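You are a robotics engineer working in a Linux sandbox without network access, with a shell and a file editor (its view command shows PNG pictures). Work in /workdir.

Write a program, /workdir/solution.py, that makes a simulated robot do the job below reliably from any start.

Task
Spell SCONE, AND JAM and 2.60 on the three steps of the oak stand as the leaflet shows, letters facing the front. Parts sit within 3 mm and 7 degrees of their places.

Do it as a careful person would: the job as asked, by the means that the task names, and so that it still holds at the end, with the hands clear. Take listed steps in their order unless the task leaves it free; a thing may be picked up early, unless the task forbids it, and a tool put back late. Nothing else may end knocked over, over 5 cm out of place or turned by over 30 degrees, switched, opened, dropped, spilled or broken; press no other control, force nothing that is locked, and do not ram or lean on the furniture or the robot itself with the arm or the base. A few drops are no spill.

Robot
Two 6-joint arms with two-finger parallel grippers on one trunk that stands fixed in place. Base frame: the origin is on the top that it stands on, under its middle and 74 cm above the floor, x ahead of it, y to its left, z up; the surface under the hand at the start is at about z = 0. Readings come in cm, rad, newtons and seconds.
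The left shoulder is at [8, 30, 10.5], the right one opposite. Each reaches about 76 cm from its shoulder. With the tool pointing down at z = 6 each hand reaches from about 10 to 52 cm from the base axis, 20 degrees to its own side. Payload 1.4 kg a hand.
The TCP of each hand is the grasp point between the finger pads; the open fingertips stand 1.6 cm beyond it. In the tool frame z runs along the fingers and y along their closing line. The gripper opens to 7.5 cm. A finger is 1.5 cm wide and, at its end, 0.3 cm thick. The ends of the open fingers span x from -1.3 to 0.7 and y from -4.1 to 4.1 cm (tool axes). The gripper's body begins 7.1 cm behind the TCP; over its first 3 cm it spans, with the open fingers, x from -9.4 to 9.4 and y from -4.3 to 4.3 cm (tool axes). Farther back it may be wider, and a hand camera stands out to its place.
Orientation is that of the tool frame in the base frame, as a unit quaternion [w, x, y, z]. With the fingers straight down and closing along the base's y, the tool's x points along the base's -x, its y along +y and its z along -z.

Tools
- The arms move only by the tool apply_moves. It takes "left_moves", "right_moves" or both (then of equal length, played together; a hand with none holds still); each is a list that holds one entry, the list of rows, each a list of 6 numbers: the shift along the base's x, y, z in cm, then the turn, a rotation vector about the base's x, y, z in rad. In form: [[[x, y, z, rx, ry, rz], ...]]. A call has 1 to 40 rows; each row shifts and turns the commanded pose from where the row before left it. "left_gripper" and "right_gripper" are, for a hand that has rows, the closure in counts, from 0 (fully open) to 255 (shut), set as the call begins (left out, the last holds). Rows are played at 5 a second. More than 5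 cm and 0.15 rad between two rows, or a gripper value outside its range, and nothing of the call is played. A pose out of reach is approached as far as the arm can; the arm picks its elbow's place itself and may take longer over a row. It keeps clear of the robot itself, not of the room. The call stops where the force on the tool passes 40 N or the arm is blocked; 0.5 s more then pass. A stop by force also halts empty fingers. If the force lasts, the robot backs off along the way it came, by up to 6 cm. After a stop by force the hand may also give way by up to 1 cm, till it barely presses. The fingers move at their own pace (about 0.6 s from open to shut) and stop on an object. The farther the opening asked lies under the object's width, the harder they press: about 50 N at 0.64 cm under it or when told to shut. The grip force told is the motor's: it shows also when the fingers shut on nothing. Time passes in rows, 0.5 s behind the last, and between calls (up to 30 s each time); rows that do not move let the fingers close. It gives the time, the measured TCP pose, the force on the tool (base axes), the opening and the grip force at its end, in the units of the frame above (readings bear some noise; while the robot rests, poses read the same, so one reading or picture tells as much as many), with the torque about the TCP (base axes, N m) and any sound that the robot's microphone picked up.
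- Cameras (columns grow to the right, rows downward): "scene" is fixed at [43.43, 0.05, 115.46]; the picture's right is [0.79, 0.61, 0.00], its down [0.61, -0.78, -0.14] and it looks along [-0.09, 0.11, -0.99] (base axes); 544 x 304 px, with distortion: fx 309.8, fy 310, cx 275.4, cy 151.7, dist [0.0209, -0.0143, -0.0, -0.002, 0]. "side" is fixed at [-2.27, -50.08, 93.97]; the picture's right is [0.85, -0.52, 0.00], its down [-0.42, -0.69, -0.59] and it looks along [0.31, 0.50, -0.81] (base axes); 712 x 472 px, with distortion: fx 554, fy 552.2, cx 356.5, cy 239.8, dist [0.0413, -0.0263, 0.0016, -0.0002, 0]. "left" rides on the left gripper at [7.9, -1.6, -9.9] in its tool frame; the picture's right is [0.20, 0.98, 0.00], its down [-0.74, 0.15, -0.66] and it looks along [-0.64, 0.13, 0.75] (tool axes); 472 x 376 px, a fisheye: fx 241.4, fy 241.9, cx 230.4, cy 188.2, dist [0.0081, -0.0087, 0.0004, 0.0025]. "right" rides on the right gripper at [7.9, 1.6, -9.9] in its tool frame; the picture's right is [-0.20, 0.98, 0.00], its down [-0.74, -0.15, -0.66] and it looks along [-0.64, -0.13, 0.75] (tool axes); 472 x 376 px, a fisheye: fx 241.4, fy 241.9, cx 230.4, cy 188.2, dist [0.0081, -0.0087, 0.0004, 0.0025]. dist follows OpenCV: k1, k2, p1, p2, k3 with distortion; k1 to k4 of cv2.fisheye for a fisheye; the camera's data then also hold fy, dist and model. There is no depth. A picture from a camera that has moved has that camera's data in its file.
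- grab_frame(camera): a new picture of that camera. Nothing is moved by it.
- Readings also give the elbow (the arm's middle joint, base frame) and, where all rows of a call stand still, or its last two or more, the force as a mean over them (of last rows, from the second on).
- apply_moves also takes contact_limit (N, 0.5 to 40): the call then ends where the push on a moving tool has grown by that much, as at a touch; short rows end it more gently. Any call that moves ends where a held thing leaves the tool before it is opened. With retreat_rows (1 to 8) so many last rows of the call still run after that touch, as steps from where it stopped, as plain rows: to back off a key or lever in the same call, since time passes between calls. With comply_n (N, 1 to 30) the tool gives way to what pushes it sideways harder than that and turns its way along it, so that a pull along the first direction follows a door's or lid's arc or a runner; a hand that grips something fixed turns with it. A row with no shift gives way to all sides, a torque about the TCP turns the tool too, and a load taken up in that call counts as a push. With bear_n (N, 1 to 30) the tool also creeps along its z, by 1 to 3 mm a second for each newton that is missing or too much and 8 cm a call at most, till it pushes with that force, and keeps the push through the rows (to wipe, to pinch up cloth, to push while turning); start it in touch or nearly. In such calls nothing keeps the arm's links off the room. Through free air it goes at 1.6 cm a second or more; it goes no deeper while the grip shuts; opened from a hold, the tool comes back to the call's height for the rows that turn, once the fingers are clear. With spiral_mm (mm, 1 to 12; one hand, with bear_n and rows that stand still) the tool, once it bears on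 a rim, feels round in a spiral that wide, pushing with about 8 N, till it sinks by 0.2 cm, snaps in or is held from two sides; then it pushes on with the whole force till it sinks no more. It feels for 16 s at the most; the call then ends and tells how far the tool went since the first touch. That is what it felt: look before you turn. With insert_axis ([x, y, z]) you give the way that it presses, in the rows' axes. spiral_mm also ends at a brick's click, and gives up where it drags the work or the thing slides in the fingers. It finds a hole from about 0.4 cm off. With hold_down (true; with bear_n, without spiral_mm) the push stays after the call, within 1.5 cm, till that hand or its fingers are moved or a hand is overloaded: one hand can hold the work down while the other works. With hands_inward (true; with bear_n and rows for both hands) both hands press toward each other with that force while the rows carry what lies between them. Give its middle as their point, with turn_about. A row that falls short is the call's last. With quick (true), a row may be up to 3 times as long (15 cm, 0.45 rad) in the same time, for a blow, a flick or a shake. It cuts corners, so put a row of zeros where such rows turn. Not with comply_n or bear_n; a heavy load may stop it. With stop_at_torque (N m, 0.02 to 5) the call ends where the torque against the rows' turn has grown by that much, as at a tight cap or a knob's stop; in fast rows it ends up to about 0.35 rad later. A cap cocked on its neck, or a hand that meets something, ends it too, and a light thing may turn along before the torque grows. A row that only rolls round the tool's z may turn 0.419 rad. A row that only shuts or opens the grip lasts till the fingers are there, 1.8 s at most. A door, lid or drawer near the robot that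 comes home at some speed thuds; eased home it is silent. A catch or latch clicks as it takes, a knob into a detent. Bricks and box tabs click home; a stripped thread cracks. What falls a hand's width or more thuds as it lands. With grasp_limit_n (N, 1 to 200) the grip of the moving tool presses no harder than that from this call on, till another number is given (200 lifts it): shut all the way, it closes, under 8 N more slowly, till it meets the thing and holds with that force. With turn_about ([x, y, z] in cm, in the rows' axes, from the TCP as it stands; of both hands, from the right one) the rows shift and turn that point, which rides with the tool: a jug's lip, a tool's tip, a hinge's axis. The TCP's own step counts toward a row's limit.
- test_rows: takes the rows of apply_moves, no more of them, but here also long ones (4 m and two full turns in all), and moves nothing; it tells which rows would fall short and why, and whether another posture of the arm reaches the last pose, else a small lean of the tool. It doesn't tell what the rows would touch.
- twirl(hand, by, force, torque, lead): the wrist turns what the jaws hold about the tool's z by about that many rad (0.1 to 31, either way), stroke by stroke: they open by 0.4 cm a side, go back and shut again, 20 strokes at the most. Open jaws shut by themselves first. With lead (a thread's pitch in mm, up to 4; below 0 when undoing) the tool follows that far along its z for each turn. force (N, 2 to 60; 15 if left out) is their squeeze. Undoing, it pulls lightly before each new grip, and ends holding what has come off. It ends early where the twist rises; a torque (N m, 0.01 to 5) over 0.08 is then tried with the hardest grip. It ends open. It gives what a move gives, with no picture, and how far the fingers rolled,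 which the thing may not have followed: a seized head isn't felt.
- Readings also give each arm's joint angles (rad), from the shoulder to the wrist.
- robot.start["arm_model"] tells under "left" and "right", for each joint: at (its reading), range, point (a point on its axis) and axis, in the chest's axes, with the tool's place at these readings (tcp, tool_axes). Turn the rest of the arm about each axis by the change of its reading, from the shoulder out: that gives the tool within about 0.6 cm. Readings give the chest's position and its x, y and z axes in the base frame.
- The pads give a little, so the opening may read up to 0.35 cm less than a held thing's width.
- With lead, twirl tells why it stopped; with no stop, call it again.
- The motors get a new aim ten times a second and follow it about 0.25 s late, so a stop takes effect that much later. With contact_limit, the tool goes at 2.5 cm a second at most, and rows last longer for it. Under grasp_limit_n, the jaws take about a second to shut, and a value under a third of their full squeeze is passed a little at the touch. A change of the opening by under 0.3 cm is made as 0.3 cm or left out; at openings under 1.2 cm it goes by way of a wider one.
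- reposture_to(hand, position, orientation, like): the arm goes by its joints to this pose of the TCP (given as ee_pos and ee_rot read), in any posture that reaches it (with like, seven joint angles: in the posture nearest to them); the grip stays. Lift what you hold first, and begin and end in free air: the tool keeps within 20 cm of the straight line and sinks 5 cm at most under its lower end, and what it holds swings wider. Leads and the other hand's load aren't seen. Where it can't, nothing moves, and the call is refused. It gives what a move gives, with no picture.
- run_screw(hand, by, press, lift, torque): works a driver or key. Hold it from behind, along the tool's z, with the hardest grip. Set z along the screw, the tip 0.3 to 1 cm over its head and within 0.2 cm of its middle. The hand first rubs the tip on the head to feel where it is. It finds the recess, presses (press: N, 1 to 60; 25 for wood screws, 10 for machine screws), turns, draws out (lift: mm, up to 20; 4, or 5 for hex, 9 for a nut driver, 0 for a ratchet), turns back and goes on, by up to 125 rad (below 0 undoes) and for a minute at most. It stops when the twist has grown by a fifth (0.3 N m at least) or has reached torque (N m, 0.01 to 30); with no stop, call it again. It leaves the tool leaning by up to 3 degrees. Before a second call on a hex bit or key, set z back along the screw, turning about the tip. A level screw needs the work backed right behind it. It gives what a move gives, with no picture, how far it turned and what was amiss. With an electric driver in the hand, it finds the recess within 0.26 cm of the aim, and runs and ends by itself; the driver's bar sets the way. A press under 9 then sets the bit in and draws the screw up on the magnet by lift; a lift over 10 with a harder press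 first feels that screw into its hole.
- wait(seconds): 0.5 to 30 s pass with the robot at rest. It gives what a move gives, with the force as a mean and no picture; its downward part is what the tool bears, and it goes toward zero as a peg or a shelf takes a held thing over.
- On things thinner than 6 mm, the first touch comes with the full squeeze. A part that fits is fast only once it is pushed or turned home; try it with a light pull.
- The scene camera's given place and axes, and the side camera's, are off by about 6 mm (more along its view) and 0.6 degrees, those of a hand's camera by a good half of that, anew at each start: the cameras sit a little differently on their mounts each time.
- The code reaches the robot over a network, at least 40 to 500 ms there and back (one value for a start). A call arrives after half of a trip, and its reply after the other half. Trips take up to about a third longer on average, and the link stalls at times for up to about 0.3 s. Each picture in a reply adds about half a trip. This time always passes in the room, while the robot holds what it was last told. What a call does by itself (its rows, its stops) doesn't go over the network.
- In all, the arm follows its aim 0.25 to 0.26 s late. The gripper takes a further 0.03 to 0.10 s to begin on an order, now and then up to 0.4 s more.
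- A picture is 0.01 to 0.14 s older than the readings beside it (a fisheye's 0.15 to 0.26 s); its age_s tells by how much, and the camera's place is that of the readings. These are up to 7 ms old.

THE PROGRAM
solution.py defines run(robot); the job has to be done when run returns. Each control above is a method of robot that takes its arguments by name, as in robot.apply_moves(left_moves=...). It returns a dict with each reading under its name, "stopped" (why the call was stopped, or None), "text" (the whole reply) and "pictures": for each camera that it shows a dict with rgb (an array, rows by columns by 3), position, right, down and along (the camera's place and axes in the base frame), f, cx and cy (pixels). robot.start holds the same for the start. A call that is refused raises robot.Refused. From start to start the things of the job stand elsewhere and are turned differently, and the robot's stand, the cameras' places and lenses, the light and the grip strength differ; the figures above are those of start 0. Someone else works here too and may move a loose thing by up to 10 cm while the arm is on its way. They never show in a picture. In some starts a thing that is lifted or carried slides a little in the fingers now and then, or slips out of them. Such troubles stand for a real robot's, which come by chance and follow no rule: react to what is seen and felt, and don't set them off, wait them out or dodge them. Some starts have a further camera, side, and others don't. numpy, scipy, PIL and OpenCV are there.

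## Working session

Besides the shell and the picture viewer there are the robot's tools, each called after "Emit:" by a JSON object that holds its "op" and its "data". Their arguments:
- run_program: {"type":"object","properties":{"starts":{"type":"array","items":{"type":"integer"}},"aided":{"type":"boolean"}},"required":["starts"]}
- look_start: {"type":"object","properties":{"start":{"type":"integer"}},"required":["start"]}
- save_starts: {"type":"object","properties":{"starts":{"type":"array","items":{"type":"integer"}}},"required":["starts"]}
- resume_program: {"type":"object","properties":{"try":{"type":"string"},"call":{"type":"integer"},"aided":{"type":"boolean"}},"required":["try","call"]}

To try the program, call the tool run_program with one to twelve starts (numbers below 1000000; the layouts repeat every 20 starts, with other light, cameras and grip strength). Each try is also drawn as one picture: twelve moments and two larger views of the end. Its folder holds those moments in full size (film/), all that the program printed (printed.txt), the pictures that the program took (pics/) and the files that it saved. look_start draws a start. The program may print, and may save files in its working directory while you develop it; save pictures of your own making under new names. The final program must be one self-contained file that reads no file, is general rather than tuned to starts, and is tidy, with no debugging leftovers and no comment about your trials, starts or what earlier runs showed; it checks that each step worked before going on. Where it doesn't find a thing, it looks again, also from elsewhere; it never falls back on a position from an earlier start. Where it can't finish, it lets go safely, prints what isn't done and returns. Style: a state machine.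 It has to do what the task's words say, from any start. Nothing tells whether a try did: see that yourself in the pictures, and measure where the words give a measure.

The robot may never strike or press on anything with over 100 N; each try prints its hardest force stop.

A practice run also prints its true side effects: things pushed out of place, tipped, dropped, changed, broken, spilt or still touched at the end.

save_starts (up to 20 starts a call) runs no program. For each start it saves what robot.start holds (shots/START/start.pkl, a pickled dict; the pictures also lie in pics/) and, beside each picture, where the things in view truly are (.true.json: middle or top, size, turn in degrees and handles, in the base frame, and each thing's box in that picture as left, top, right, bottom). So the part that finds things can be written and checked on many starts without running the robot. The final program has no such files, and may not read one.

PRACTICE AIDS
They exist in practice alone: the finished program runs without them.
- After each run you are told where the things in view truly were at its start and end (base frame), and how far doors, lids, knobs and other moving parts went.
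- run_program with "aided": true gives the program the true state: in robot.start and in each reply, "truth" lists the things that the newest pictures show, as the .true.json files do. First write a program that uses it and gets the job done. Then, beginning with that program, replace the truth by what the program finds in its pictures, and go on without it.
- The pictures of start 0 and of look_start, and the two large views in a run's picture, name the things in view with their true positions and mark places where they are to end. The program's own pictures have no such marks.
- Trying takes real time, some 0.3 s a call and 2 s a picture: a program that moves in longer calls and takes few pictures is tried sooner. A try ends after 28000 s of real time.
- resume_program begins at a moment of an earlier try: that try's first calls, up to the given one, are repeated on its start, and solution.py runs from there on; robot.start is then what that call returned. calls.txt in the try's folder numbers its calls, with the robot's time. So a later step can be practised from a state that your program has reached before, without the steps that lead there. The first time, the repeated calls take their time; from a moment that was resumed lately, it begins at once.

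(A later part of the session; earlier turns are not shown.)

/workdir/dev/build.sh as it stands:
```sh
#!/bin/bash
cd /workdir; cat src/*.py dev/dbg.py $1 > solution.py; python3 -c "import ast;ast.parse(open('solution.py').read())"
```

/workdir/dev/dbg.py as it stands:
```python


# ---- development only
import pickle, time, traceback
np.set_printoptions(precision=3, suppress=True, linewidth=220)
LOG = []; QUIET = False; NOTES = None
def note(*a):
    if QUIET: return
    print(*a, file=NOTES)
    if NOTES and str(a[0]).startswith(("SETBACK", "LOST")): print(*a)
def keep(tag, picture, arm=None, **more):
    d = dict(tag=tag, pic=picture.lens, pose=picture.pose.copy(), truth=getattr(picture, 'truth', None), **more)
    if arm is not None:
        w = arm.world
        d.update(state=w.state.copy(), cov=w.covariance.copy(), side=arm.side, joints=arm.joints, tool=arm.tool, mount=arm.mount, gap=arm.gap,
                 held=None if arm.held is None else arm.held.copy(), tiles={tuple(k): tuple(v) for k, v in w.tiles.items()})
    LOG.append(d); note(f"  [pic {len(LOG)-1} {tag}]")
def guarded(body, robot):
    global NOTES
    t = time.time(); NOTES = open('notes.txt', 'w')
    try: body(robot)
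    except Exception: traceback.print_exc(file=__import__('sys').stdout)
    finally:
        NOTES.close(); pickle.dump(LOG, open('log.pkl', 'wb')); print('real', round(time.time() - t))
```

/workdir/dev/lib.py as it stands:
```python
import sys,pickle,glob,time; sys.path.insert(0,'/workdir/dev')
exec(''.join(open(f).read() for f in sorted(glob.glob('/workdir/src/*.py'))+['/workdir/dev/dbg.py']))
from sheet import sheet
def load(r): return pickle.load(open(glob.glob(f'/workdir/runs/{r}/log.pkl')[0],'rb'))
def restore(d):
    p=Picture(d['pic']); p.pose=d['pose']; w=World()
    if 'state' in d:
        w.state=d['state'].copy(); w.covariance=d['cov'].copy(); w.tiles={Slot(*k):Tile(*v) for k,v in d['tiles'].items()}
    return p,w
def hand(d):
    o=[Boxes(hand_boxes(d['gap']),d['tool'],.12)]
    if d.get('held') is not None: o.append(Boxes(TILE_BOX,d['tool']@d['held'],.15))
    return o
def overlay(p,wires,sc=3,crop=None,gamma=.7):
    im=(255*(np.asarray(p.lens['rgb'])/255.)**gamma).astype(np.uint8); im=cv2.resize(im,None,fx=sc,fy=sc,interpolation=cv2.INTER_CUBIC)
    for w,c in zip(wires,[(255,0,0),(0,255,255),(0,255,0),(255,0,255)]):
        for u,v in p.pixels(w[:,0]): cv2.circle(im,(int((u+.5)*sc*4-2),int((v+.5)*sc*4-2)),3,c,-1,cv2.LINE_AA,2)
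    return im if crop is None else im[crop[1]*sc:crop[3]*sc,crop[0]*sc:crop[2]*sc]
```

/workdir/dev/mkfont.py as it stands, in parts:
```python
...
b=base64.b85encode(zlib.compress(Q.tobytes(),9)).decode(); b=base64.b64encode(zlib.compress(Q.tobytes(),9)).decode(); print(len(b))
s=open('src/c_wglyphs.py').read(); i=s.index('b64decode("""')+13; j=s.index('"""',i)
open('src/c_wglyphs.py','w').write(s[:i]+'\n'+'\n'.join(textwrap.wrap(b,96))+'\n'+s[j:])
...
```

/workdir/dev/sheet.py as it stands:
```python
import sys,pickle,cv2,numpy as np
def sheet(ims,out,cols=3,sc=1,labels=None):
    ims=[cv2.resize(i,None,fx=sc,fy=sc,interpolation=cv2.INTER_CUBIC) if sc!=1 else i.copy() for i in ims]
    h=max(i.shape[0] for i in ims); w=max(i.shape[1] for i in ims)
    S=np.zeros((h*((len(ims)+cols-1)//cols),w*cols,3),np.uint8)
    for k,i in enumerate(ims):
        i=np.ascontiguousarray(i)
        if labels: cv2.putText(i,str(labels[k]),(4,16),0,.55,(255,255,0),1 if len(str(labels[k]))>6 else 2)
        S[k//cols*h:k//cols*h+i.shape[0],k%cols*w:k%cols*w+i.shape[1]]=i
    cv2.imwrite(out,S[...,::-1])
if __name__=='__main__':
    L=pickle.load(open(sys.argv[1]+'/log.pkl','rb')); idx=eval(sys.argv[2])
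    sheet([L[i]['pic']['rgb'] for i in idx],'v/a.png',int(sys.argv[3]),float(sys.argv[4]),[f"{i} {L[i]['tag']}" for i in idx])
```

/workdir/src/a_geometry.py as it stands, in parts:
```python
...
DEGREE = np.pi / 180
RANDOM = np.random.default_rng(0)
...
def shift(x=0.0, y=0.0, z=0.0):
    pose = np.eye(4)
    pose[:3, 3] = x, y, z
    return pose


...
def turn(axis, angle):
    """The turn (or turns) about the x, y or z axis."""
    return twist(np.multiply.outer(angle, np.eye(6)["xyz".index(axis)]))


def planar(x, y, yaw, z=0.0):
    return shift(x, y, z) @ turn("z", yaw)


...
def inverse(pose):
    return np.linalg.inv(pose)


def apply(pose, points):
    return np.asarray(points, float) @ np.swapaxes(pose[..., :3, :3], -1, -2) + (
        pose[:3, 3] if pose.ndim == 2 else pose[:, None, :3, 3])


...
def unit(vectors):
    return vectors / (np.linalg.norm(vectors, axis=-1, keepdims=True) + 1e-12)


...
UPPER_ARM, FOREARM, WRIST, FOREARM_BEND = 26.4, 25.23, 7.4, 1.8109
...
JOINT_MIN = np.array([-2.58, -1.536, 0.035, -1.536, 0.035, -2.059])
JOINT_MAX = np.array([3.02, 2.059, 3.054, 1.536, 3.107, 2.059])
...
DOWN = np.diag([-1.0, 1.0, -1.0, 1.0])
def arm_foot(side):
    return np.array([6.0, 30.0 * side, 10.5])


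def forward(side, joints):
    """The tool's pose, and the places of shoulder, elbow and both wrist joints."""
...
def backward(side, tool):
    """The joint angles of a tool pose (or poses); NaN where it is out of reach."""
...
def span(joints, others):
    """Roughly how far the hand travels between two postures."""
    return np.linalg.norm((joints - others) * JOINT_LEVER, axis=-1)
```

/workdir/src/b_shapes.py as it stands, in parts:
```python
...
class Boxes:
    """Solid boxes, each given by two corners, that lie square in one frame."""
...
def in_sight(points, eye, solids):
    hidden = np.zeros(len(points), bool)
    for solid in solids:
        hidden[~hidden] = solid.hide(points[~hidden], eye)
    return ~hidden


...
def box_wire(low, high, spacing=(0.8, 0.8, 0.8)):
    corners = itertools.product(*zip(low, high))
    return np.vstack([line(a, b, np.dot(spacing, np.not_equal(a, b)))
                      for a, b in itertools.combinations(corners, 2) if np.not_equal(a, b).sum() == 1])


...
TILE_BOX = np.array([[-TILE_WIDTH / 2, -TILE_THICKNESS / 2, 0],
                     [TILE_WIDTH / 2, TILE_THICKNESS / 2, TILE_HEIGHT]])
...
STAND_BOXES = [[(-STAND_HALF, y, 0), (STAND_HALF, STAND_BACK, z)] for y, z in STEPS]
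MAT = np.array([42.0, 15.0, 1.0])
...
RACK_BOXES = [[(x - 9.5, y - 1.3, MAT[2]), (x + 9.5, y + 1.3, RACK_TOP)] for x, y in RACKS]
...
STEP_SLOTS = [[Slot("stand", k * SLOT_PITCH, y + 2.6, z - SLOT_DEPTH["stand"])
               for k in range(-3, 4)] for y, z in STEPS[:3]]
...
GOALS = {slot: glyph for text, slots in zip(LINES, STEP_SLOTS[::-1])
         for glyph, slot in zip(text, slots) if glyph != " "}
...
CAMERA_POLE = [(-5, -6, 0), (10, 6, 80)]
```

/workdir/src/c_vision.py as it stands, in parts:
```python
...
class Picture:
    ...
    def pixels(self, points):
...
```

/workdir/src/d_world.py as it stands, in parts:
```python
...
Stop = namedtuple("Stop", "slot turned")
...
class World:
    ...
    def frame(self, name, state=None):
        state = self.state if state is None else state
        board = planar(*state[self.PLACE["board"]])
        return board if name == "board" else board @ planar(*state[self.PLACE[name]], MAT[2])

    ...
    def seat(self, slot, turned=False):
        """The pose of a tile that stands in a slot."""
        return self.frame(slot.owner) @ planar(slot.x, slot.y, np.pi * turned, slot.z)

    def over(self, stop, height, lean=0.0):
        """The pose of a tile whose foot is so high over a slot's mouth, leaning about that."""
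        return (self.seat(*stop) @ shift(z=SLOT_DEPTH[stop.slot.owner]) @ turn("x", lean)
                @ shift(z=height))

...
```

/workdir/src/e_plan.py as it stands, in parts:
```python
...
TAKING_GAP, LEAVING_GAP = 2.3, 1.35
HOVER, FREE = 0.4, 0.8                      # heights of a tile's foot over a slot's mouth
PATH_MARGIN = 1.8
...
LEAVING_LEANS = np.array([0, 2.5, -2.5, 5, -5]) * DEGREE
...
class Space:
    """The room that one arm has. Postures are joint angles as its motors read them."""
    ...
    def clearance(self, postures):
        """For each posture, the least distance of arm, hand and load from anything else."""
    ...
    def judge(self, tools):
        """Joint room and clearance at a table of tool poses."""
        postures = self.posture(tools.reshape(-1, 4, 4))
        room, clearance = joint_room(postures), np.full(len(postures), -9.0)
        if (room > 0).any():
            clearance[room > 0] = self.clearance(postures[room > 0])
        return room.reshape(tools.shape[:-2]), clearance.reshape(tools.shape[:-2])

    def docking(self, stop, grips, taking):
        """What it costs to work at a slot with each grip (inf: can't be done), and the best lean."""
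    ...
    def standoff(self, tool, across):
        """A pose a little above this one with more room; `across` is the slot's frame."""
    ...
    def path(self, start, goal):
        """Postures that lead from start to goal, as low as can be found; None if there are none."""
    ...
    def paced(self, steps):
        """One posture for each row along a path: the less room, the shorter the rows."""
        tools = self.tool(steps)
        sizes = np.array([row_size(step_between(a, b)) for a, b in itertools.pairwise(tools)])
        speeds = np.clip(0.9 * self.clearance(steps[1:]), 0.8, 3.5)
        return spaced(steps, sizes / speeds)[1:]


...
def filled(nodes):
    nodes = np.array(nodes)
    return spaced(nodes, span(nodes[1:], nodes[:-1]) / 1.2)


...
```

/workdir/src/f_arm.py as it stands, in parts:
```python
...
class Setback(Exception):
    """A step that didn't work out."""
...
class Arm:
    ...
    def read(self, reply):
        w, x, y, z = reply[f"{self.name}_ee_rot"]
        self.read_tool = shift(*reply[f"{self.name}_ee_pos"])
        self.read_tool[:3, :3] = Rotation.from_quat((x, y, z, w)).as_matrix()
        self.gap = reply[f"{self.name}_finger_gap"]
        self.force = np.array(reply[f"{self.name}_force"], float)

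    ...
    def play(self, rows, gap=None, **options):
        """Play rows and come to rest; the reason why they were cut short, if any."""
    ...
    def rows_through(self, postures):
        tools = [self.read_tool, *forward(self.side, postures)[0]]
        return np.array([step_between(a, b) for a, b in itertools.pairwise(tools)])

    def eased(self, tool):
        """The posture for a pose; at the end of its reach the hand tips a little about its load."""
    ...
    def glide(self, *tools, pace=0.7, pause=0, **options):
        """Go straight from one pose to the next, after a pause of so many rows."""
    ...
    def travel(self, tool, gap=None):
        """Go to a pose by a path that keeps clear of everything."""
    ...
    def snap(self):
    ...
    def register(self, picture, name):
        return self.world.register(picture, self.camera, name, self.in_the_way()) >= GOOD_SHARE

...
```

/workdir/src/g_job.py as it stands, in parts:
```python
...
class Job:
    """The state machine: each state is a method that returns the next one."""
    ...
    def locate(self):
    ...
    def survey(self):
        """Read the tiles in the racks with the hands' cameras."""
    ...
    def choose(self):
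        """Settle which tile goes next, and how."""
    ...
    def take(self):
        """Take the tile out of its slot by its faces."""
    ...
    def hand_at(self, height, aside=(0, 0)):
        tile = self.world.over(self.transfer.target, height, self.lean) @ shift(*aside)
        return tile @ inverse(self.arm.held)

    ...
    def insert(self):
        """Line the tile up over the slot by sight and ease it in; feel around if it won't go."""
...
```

View /workdir/v/a.png

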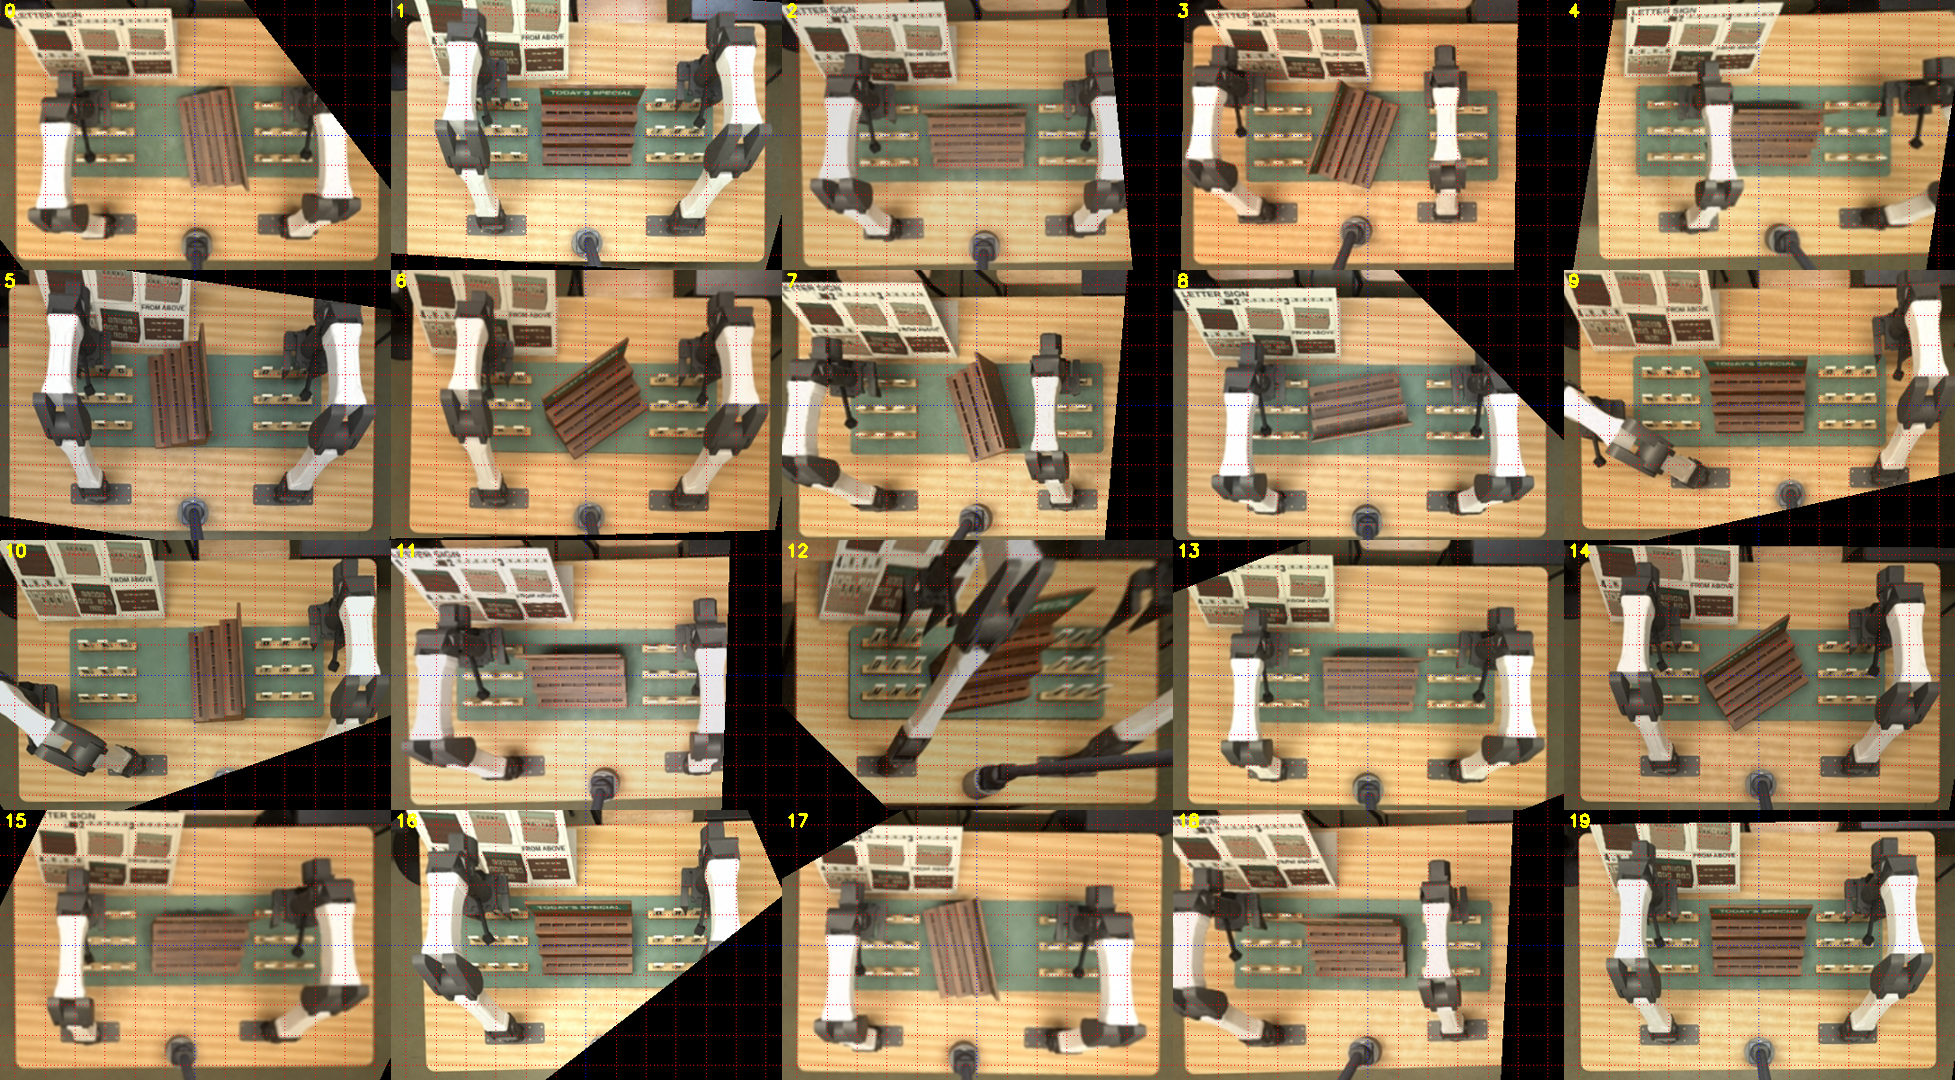

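```bash
cd /workdir; export OMP_NUM_THREADS=1 OPENBLAS_NUM_THREADS=1; cat > dev/ed.py <<'E'
def sub(f,a,b,n=1):
    f={'a':'src/a_geometry.py','b':'src/b_shapes.py','c':'src/c_vision.py','w':'src/c_wglyphs.py','d':'src/d_world.py','e':'src/e_plan.py','f':'src/f_arm.py','g':'src/g_job.py'}.get(f,f)
    s=open(f).read(); assert s.count(a)>=1,(f,a); open(f,'w').write(s.replace(a,b) if n==0 else s.replace(a,b,n))
E
python3 - <<'E'
import sys; sys.path.insert(0,'dev')
from ed import sub
sub('a',"JOINT_MIN = np.array([-2.58, -1.536, 0.035,","JOINT_MIN = np.array([-2.58, -1.536, 0.4,")
sub('a','''a tool pose (or poses); NaN where it is out of reach."""''','''a tool pose (or poses); the elbow is straight where it is too far."""''')
sub('a','''    with np.errstate(invalid="ignore"):
        upper = np.arccos((UPPER_ARM ** 2 + span ** 2 - FOREARM ** 2) / (2 * UPPER_ARM * span))
        lower = np.arccos((FOREARM ** 2 + span ** 2 - UPPER_ARM ** 2) / (2 * FOREARM * span))
''','''    upper, lower = (np.arccos(np.clip((a * a + reach * reach - b * b) / (2 * a * reach), -1, 1))
                    for a, b in ((UPPER_ARM, FOREARM), (FOREARM, UPPER_ARM)))
''')
sub('a',"span, rise = np.hypot","reach, rise = np.hypot")
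sub('a',"np.nan_to_num(np.minimum(joints - JOINT_MIN, JOINT_MAX - joints).min(-1), nan=-1.0)\n\n\n","np.minimum(joints - JOINT_MIN, JOINT_MAX - joints).min(-1)\n")
sub('b','''CAMERA_POLE = [(-5, -6, 0), (10, 6, 80)]''','''CAMERA_POLE = [(-5, -6, 0), (10, 6, 80)]
# The leaflet leans somewhere in this box behind the board's left half.
LEAFLET_BOX, LEAFLET_ON_BOARD = [(-62, 0, -12), (8, 25, 42)], shift(y=16.0) @ turn("x", -25 * DEGREE)''')
sub('d','''        solids = [Boxes(TILE_BOX, pose, grow) for pose in self.strays]
''','''        board = self.frame("board")
        solids = [Boxes(TILE_BOX, board @ pose, grow) for pose in self.strays]
        solids += [Boxes(CAMERA_POLE), Boxes(LEAFLET_BOX, board @ LEAFLET_ON_BOARD)]
''')
sub('b','''SOLIDS = {"stand": STAND_BOXES, "board": RACK_BOXES}''','''SOLIDS = {"stand": STAND_BOXES, "board": [*RACK_BOXES, [(-MAT[0], -MAT[1], 0), MAT]]}''')
sub('e','''        self.into_board = inverse(world.frame("board"))
''','')
sub('e',"world.solids(without) + [Boxes(CAMERA_POLE)]","world.solids(without)")
sub('e','''        _, y, z = apply(self.into_board, flat).T
        leaflet = (MAT[1] + 0.5 + 0.5 * z - y) / 1.12
        distance = np.min([z - MAT[2], leaflet, *(s.distance(flat) for s in self.solids)], 0)
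''','''        distance = np.min([flat[:, 2], *(solid.distance(flat) for solid in self.solids)], 0)
''')
sub('e','''        while True:
            share, reach = RANDOM.uniform(-0.2, 1.2, 2).clip(0, 1), RANDOM.uniform(0.2, 1)
            between = start + np.repeat(share, (5, 1)) * (goal - start)
            tool = self.tool(between + 0.25 * reach * RANDOM.normal(size=6))
            tool[:2, 3] += 10 * reach * RANDOM.normal(size=2)
            tool[2, 3] = RANDOM.uniform(min(tool[2, 3], ceiling - 3), ceiling)
            posture = self.posture(tool)
            if np.isfinite(posture).all():
                return posture.clip(JOINT_MIN + 0.06, JOINT_MAX - 0.06)
''','''        share, reach = RANDOM.uniform(-0.2, 1.2, 2).clip(0, 1), RANDOM.uniform(0.2, 1)
        between = start + np.repeat(share, (5, 1)) * (goal - start)
        tool = self.tool(between + 0.25 * reach * RANDOM.normal(size=6))
        tool[:2, 3] += 10 * reach * RANDOM.normal(size=2)
        tool[2, 3] = RANDOM.uniform(min(tool[2, 3], ceiling - 3), ceiling)
        return self.posture(tool).clip(JOINT_MIN + 0.06, JOINT_MAX - 0.06)
''')
E
cat > dev/c2.py <<'E'
import sys; sys.path.insert(0,'dev')
from lib import *
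d=load('012_start20')[61]; p,w=restore(d)
goal=Stop(STEP_SLOTS[1][6],False)
other=backward(-1,planar(6,-30,-60*DEGREE,22)@shift(x=26)@turn('y',-20*DEGREE)@DOWN)
sp=Space(w,1,d['gap'],d['held'],None,other)
T=w.over(goal,FREE,LEAVING_LEANS[1])@inverse(d['held']); so=sp.standoff(T,w.seat(*goal))
a=sp.posture(sp.standoff(shift(z=2)@d['tool'],w.frame('board'))); b=sp.posture(so)
for k in range(3):
    t=time.time(); st=sp.path(a,b); print(None if st is None else len(st),time.time()-t)
print(sp.clearance(filled([a,b]))[::2])
for dz in range(0,16,2):
    tl=shift(z=dz)@so; q=sp.posture(tl); tool,chain=forward(1,q+sp.error)
    print(dz,q,sp.judge(tl[None]),[ (s.distance(apply(tool,sp.skin)).min().round(1), s.distance(np.linspace(chain[1],chain[2],8)).min().round(1)) for s in sp.solids])
E
python3 dev/c2.py 2>&1 | sed 's/np.float64//g'
```

```text
None 19.45067071914673
None 20.14821171760559
None 19.15283179283142
[2.913 3.152 3.384 3.635 3.898 4.204 4.532 4.6   4.6   4.6   4.6   4.6   4.6   4.6   4.6   4.6   4.6   4.6   4.6   4.6   4.6   4.6   4.6   4.6   4.6   4.6   4.6   3.986 3.058 2.293 1.83  1.779 1.105 0.691 1.689]
0 [1.113 0.432 1.217 1.425 1.769 1.23 ] (array([0.111]), array([1.689])) [((1.7), (6.6)), ((8.0), (8.0)), ((1.8), (8.0)), ((8.0), (8.0)), ((8.0), (8.0))]
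2 [1.113 0.452 1.106 1.516 1.769 1.23 ] (array([0.02]), array([1.689])) [((1.7), (6.7)), ((8.0), (8.0)), ((2.1), (8.0)), ((8.0), (8.0)), ((8.0), (8.0))]
4 [1.113 0.485 0.973 1.616 1.769 1.23 ] (array([-0.08]), array([-9.])) [((1.7), (6.7)), ((8.0), (8.0)), ((2.6), (8.0)), ((8.0), (8.0)), ((8.0), (8.0))]
6 [1.113 0.537 0.805 1.732 1.769 1.23 ] (array([-0.196]), array([-9.])) [((1.7), (6.8)), ((8.0), (8.0)), ((4.2), (8.0)), ((8.0), (8.0)), ((8.0), (8.0))]
8 [1.113 0.636 0.544 1.894 1.769 1.23 ] (array([-0.358]), array([-9.])) [((1.7), (6.6)), ((8.0), (8.0)), ((5.2), (8.0)), ((8.0), (8.0)), ((8.0), (8.0))]
10 [1.113 0.75  0.256 2.068 1.769 1.23 ] (array([-0.532]), array([-9.])) [((1.1), (6.7)), ((8.0), (8.0)), ((6.3), (8.0)), ((8.0), (8.0)), ((8.0), (8.0))]
12 [1.113 0.724 0.256 2.094 1.769 1.23 ] (array([-0.558]), array([-9.])) [((0.1), (6.7)), ((8.0), (8.0)), ((7.6), (8.0)), ((8.0), (8.0)), ((8.0), (8.0))]
14 [1.113 0.7   0.256 2.118 1.769 1.23 ] (array([-0.582]), array([-9.])) [((-0.5), (6.6)), ((8.0), (8.0)), ((8.0), (8.0)), ((8.0), (8.0)), ((8.0), (8.0))]
```

```bash
cd /workdir; export OMP_NUM_THREADS=1 OPENBLAS_NUM_THREADS=1; python3 - <<'E'
import sys,json; sys.path.insert(0,'dev')
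from lib import *
ims=[]
for s in (0,12,3,17):
    p=Picture(pickle.load(open(f'shots/{s}/start.pkl','rb'))['pictures']['scene'])
    ws=[box_wire((-2.5,-2.5,0),(2.5,2.5,60),(1,1,2)),box_wire((-4.5,-4.5,0),(4.5,4.5,3)),np.vstack([box_wire((2,y-11,0),(10,y+11,1)) for y in (-30,30)])]
    ims.append(overlay(p,ws,2))
sheet(ims,'v/a.png',2,.8,list('abcd'))
E
```

```text
(no output)
```

View /workdir/v/a.png

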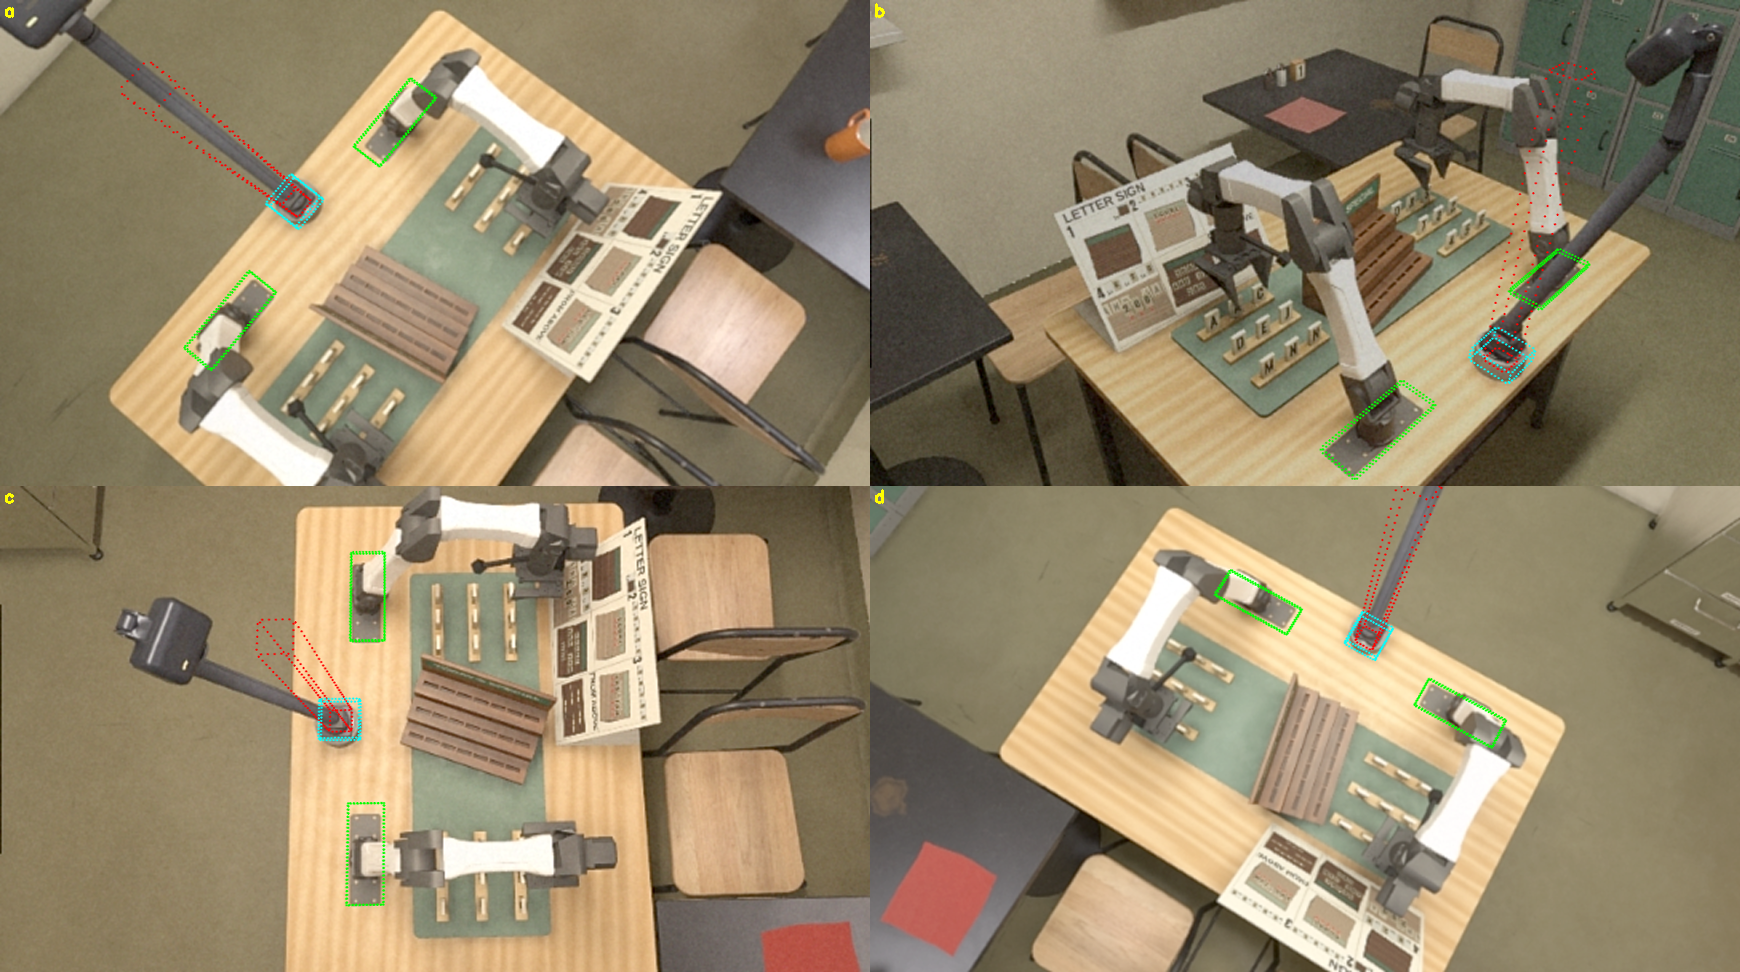

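```bash
cd /workdir; export OMP_NUM_THREADS=1 OPENBLAS_NUM_THREADS=1; python3 - <<'E'
import sys; sys.path.insert(0,'dev')
from ed import sub
sub('b','''CAMERA_POLE = [(-5, -6, 0), (10, 6, 80)]''','''ROBOT_FEET = [[(-30, -5, 0), (4.5, 5, 80)], *([(2, y - 11, 0), (10, y + 11, 1)] for y in (-30, 30))]''')
sub('d',"Boxes(CAMERA_POLE)","Boxes(ROBOT_FEET)")
sub('e','''        at_ends, ceiling = self.clearance(ends) - 0.25, self.tool(ends)[:, 2, 3].max() + 2.5

        def blocked(steps):
            needed = (at_ends + 0.2 * span(steps[:, None], ends)).min(1).clip(max=PATH_MARGIN)
''','''        at_ends, ceiling = self.clearance(ends) - 0.25, self.tool(ends)[:, 2, 3].max() + 2.5
        widening = 0.2      # how fast the room has to grow on leaving a tight end

        def blocked(steps):
            needed = (at_ends + widening * span(steps[:, None], ends)).min(1).clip(max=PATH_MARGIN)
''')
sub('e','''            ceiling += 0.1 * (attempt > 150)
''','''            if attempt > 150:
                ceiling, widening = min(ceiling + 0.1, 40.0), widening * 0.996
''')
sub('e','''    def path(self, start, goal):''','''    def viewpoint(self, mount, targets, distance, earlier, posture):
        """A tool pose whose camera sees most of the targets, from another side than the earlier eyes."""
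        middle, count = targets.mean(0), 500
        swing = np.arctan2(*(middle - arm_foot(self.side))[1::-1])
        tools = (turn("z", swing) @ turn("y", RANDOM.uniform(-1.1, 0.2, count))
                 @ turn("x", RANDOM.uniform(-0.8, 0.8, count))
                 @ turn("z", RANDOM.uniform(-1.9, 1.9, count)) @ DOWN)
        rays = unit(tools[:, :3, :3] @ CLEAR_VIEW)
        eyes = middle - rays * distance * RANDOM.uniform(0.9, 1.25, (count, 1))
        tools[:, :3, 3] = eyes - (tools @ mount)[:, :3, 3]
        room, clearance = self.judge(tools)
        free = (room > 0.08) & (clearance > 2.5) & (rays[:, 2] < -0.45)
        if not free.any():
            return None
        tools, eyes, rays = tools[free], eyes[free], rays[free]
        seen = [(in_sight(targets, eye, self.solids) & (unit(targets - eye) @ ray > 0.8)).mean()
                for eye, ray in zip(eyes, rays)]
        novelty = np.min([np.full(len(rays), 0.7), *(
            np.linalg.norm(rays - unit(middle - eye), axis=1) for eye in earlier)], 0)
        merit = (np.add(seen, novelty) - 0.3 * rays[:, 2]
                 - span(self.posture(tools), posture) / 200)
        return tools[merit.argmax()]

    def path(self, start, goal):''')
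sub('e','''PATH_MARGIN = 1.8
''','''PATH_MARGIN = 1.8
CLEAR_VIEW = np.array([-0.3, 0.0, 1.0])     # the way a hand's camera looks past the fingertips
''')
sub('f','''        picture = self.snap()
        found = self.register(picture, name)
        keep(name, picture, self)  # dbg
        if not found:
            raise Setback(f"the {name} isn't where it was")
        return picture
''','''        for _ in range(2):
            picture = self.snap()
            found = self.register(picture, name)
            keep(name, picture, self)  # dbg
            if found:
                return picture
            self.play([])
        raise Setback(f"the {name} isn't where it was")
''')
E
cat > dev/x_drop.py <<'E'


def experiment(robot):
    job = Job(robot); world = job.world; job.locate(); job.survey()
    rng = np.random.default_rng(int(abs(robot.start["left_ee_pos"][0]) * 1000 + robot.start["pictures"]["left"]["f"] * 100))
    count = 0; lost = []
    while job.choose() != job.finish:
        count += 1
        if rng.random() < 0.3 and job.transfer.target.slot == job.goal and all(np.linalg.norm(p - world.seat(job.goal)[:3, 3]) > 9 for p in lost):
            state = job.take
            try:
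                while state != job.choose: state = state()
                continue
            except Setback as s:
                note("SETBACK", s)
                if job.arm.held is None or not job.arm.gripping: job.arm.held = None; GOALS.pop(job.goal); continue
        else:
            try: job.take()
            except Setback as s:
                note("SETBACK", s); GOALS.pop(job.goal); job.arm.glide(shift(z=4) @ job.arm.tool); continue
            arm, target = job.arm, job.transfer.target
            job.lean = arm.space(LEAVING_GAP, loaded=False).docking(target, inverse(arm.held)[None], False)[1][0]
            space = arm.space(); steps = space.path(arm.joints, arm.eased(space.standoff(job.hand_at(FREE), world.seat(*target))))
            rows = arm.rows_through(space.paced(steps)); k = rng.integers(1, len(rows) - 1)
            if not arm.play(rows[:k]): arm.play(rows[k:k + 2], gap=1.6)
        arm = job.arm; arm.play([], gap=1.6)
        drop = (arm.tool @ arm.held @ shift(z=2.8))[:3, 3]; arm.held = None; GOALS.pop(job.goal)
        names = {"2": "figure two", "6": "figure six", "0": "figure nought"}; name = names.get(job.glyph, "letter " + job.glyph.lower()) + " tile"
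        known = [apply(world.seat(s), (0, 0, 2.8)) for s in world.tiles] + lost
        eyes = []; centre = None
        for view in range(5):
            if view < 2 or centre is None:
                targets = np.array([(drop[0] + x, drop[1] + y, 0) for x in range(-9, 10, 3) for y in range(-9, 10, 3)], float)
                for z in np.arange(0, 21, .5): targets[:, 2] = np.where(np.min([s.distance(targets) for s in world.solids()], 0) < 0.5, z, targets[:, 2])
                distance = 25
            else:
                targets = centre + np.array([(0, 0, .6), (1, 0, .6), (-1, 0, .6), (0, 1, .6), (0, -1, .6)]); distance = 17
            if view == 2: eyes = []
            tool = arm.space(TAKING_GAP).viewpoint(arm.mount, targets, distance, eyes, arm.joints)
            if tool is None: note("SETBACK no viewpoint"); continue
            try: arm.travel(tool, TAKING_GAP)
            except Setback as s: note("SETBACK", s); continue
            picture = arm.snap(); ok = [arm.register(picture, n) for n in ("board", "stand")]; eyes.append(picture.eye)
            for t in picture.truth or []:
                if t["name"] == name and min(np.linalg.norm(np.subtract(known, t["centre"]), axis=1)) > 0.7: centre = np.array(t["centre"]); tt = t
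            keep("drop", picture, arm, case=count, view=view, drop=drop, name=name, ok=ok, other=arm.other.joints, true=None if centre is None else tt)
        if centre is not None:
            lost.append(centre); note("LOST", name, drop.round(0), tt["centre"], tt["yaw"], tt["tilt"], tt["foot_top_z"])
            world.strays.append(inverse(world.frame("board")) @ shift(*centre[:2], tt["foot_top_z"][1] - 5.6))


def run(robot):
    guarded(experiment, robot)
E
dev/build.sh dev/x_drop.py; python3 dev/c2.py 2>&1 | head -6; python3 - <<'E'
import sys; sys.path.insert(0,'dev')
from lib import *
d=load('012_start20')[61]; p,w=restore(d); sp=Space(w,1,2.3)
for c in ([30,25,1.5],[15,5,.5],[55,-10,.5],[36,3,8]):
  eyes=[]
  for k in range(3):
    t=time.time(); T=sp.viewpoint(d['mount'],np.array([c],float),17,eyes,d['joints']); 
    if T is None: print(c,None); continue
    p.pose=T@d['mount']; eyes.append(p.eye); print(c,p.eye,p.pixels(np.array(c)),round(time.time()-t,2))
E
```

```text
   path 0
67 0.02099776268005371
   path 0
67 0.02054619789123535
   path 0
67 0.02054429054260254
[30, 25, 1.5] [29.643 24.36  18.726] [215.451  83.855] 0.24
[30, 25, 1.5] [19.223 30.334 14.685] [215.451  83.855] 0.17
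[30, 25, 1.5] [26.417 13.489 13.732] [215.451  83.855] 0.17
[15, 5, 0.5] [17.244  5.088 18.67 ] [215.451  83.855] 0.21
[15, 5, 0.5] [11.14  17.447 14.775] [215.451  83.855] 0.21
[15, 5, 0.5] [25.784 14.976 13.109] [215.451  83.855] 0.21
[55, -10, 0.5] None
[55, -10, 0.5] None
[55, -10, 0.5] None
[36, 3, 8] [26.824  7.341 24.298] [215.451  83.855] 0.16
[36, 3, 8] [30.548 19.12  16.818] [215.451  83.855] 0.17
[36, 3, 8] [36.78  12.788 26.441] [215.451  83.855] 0.17
```

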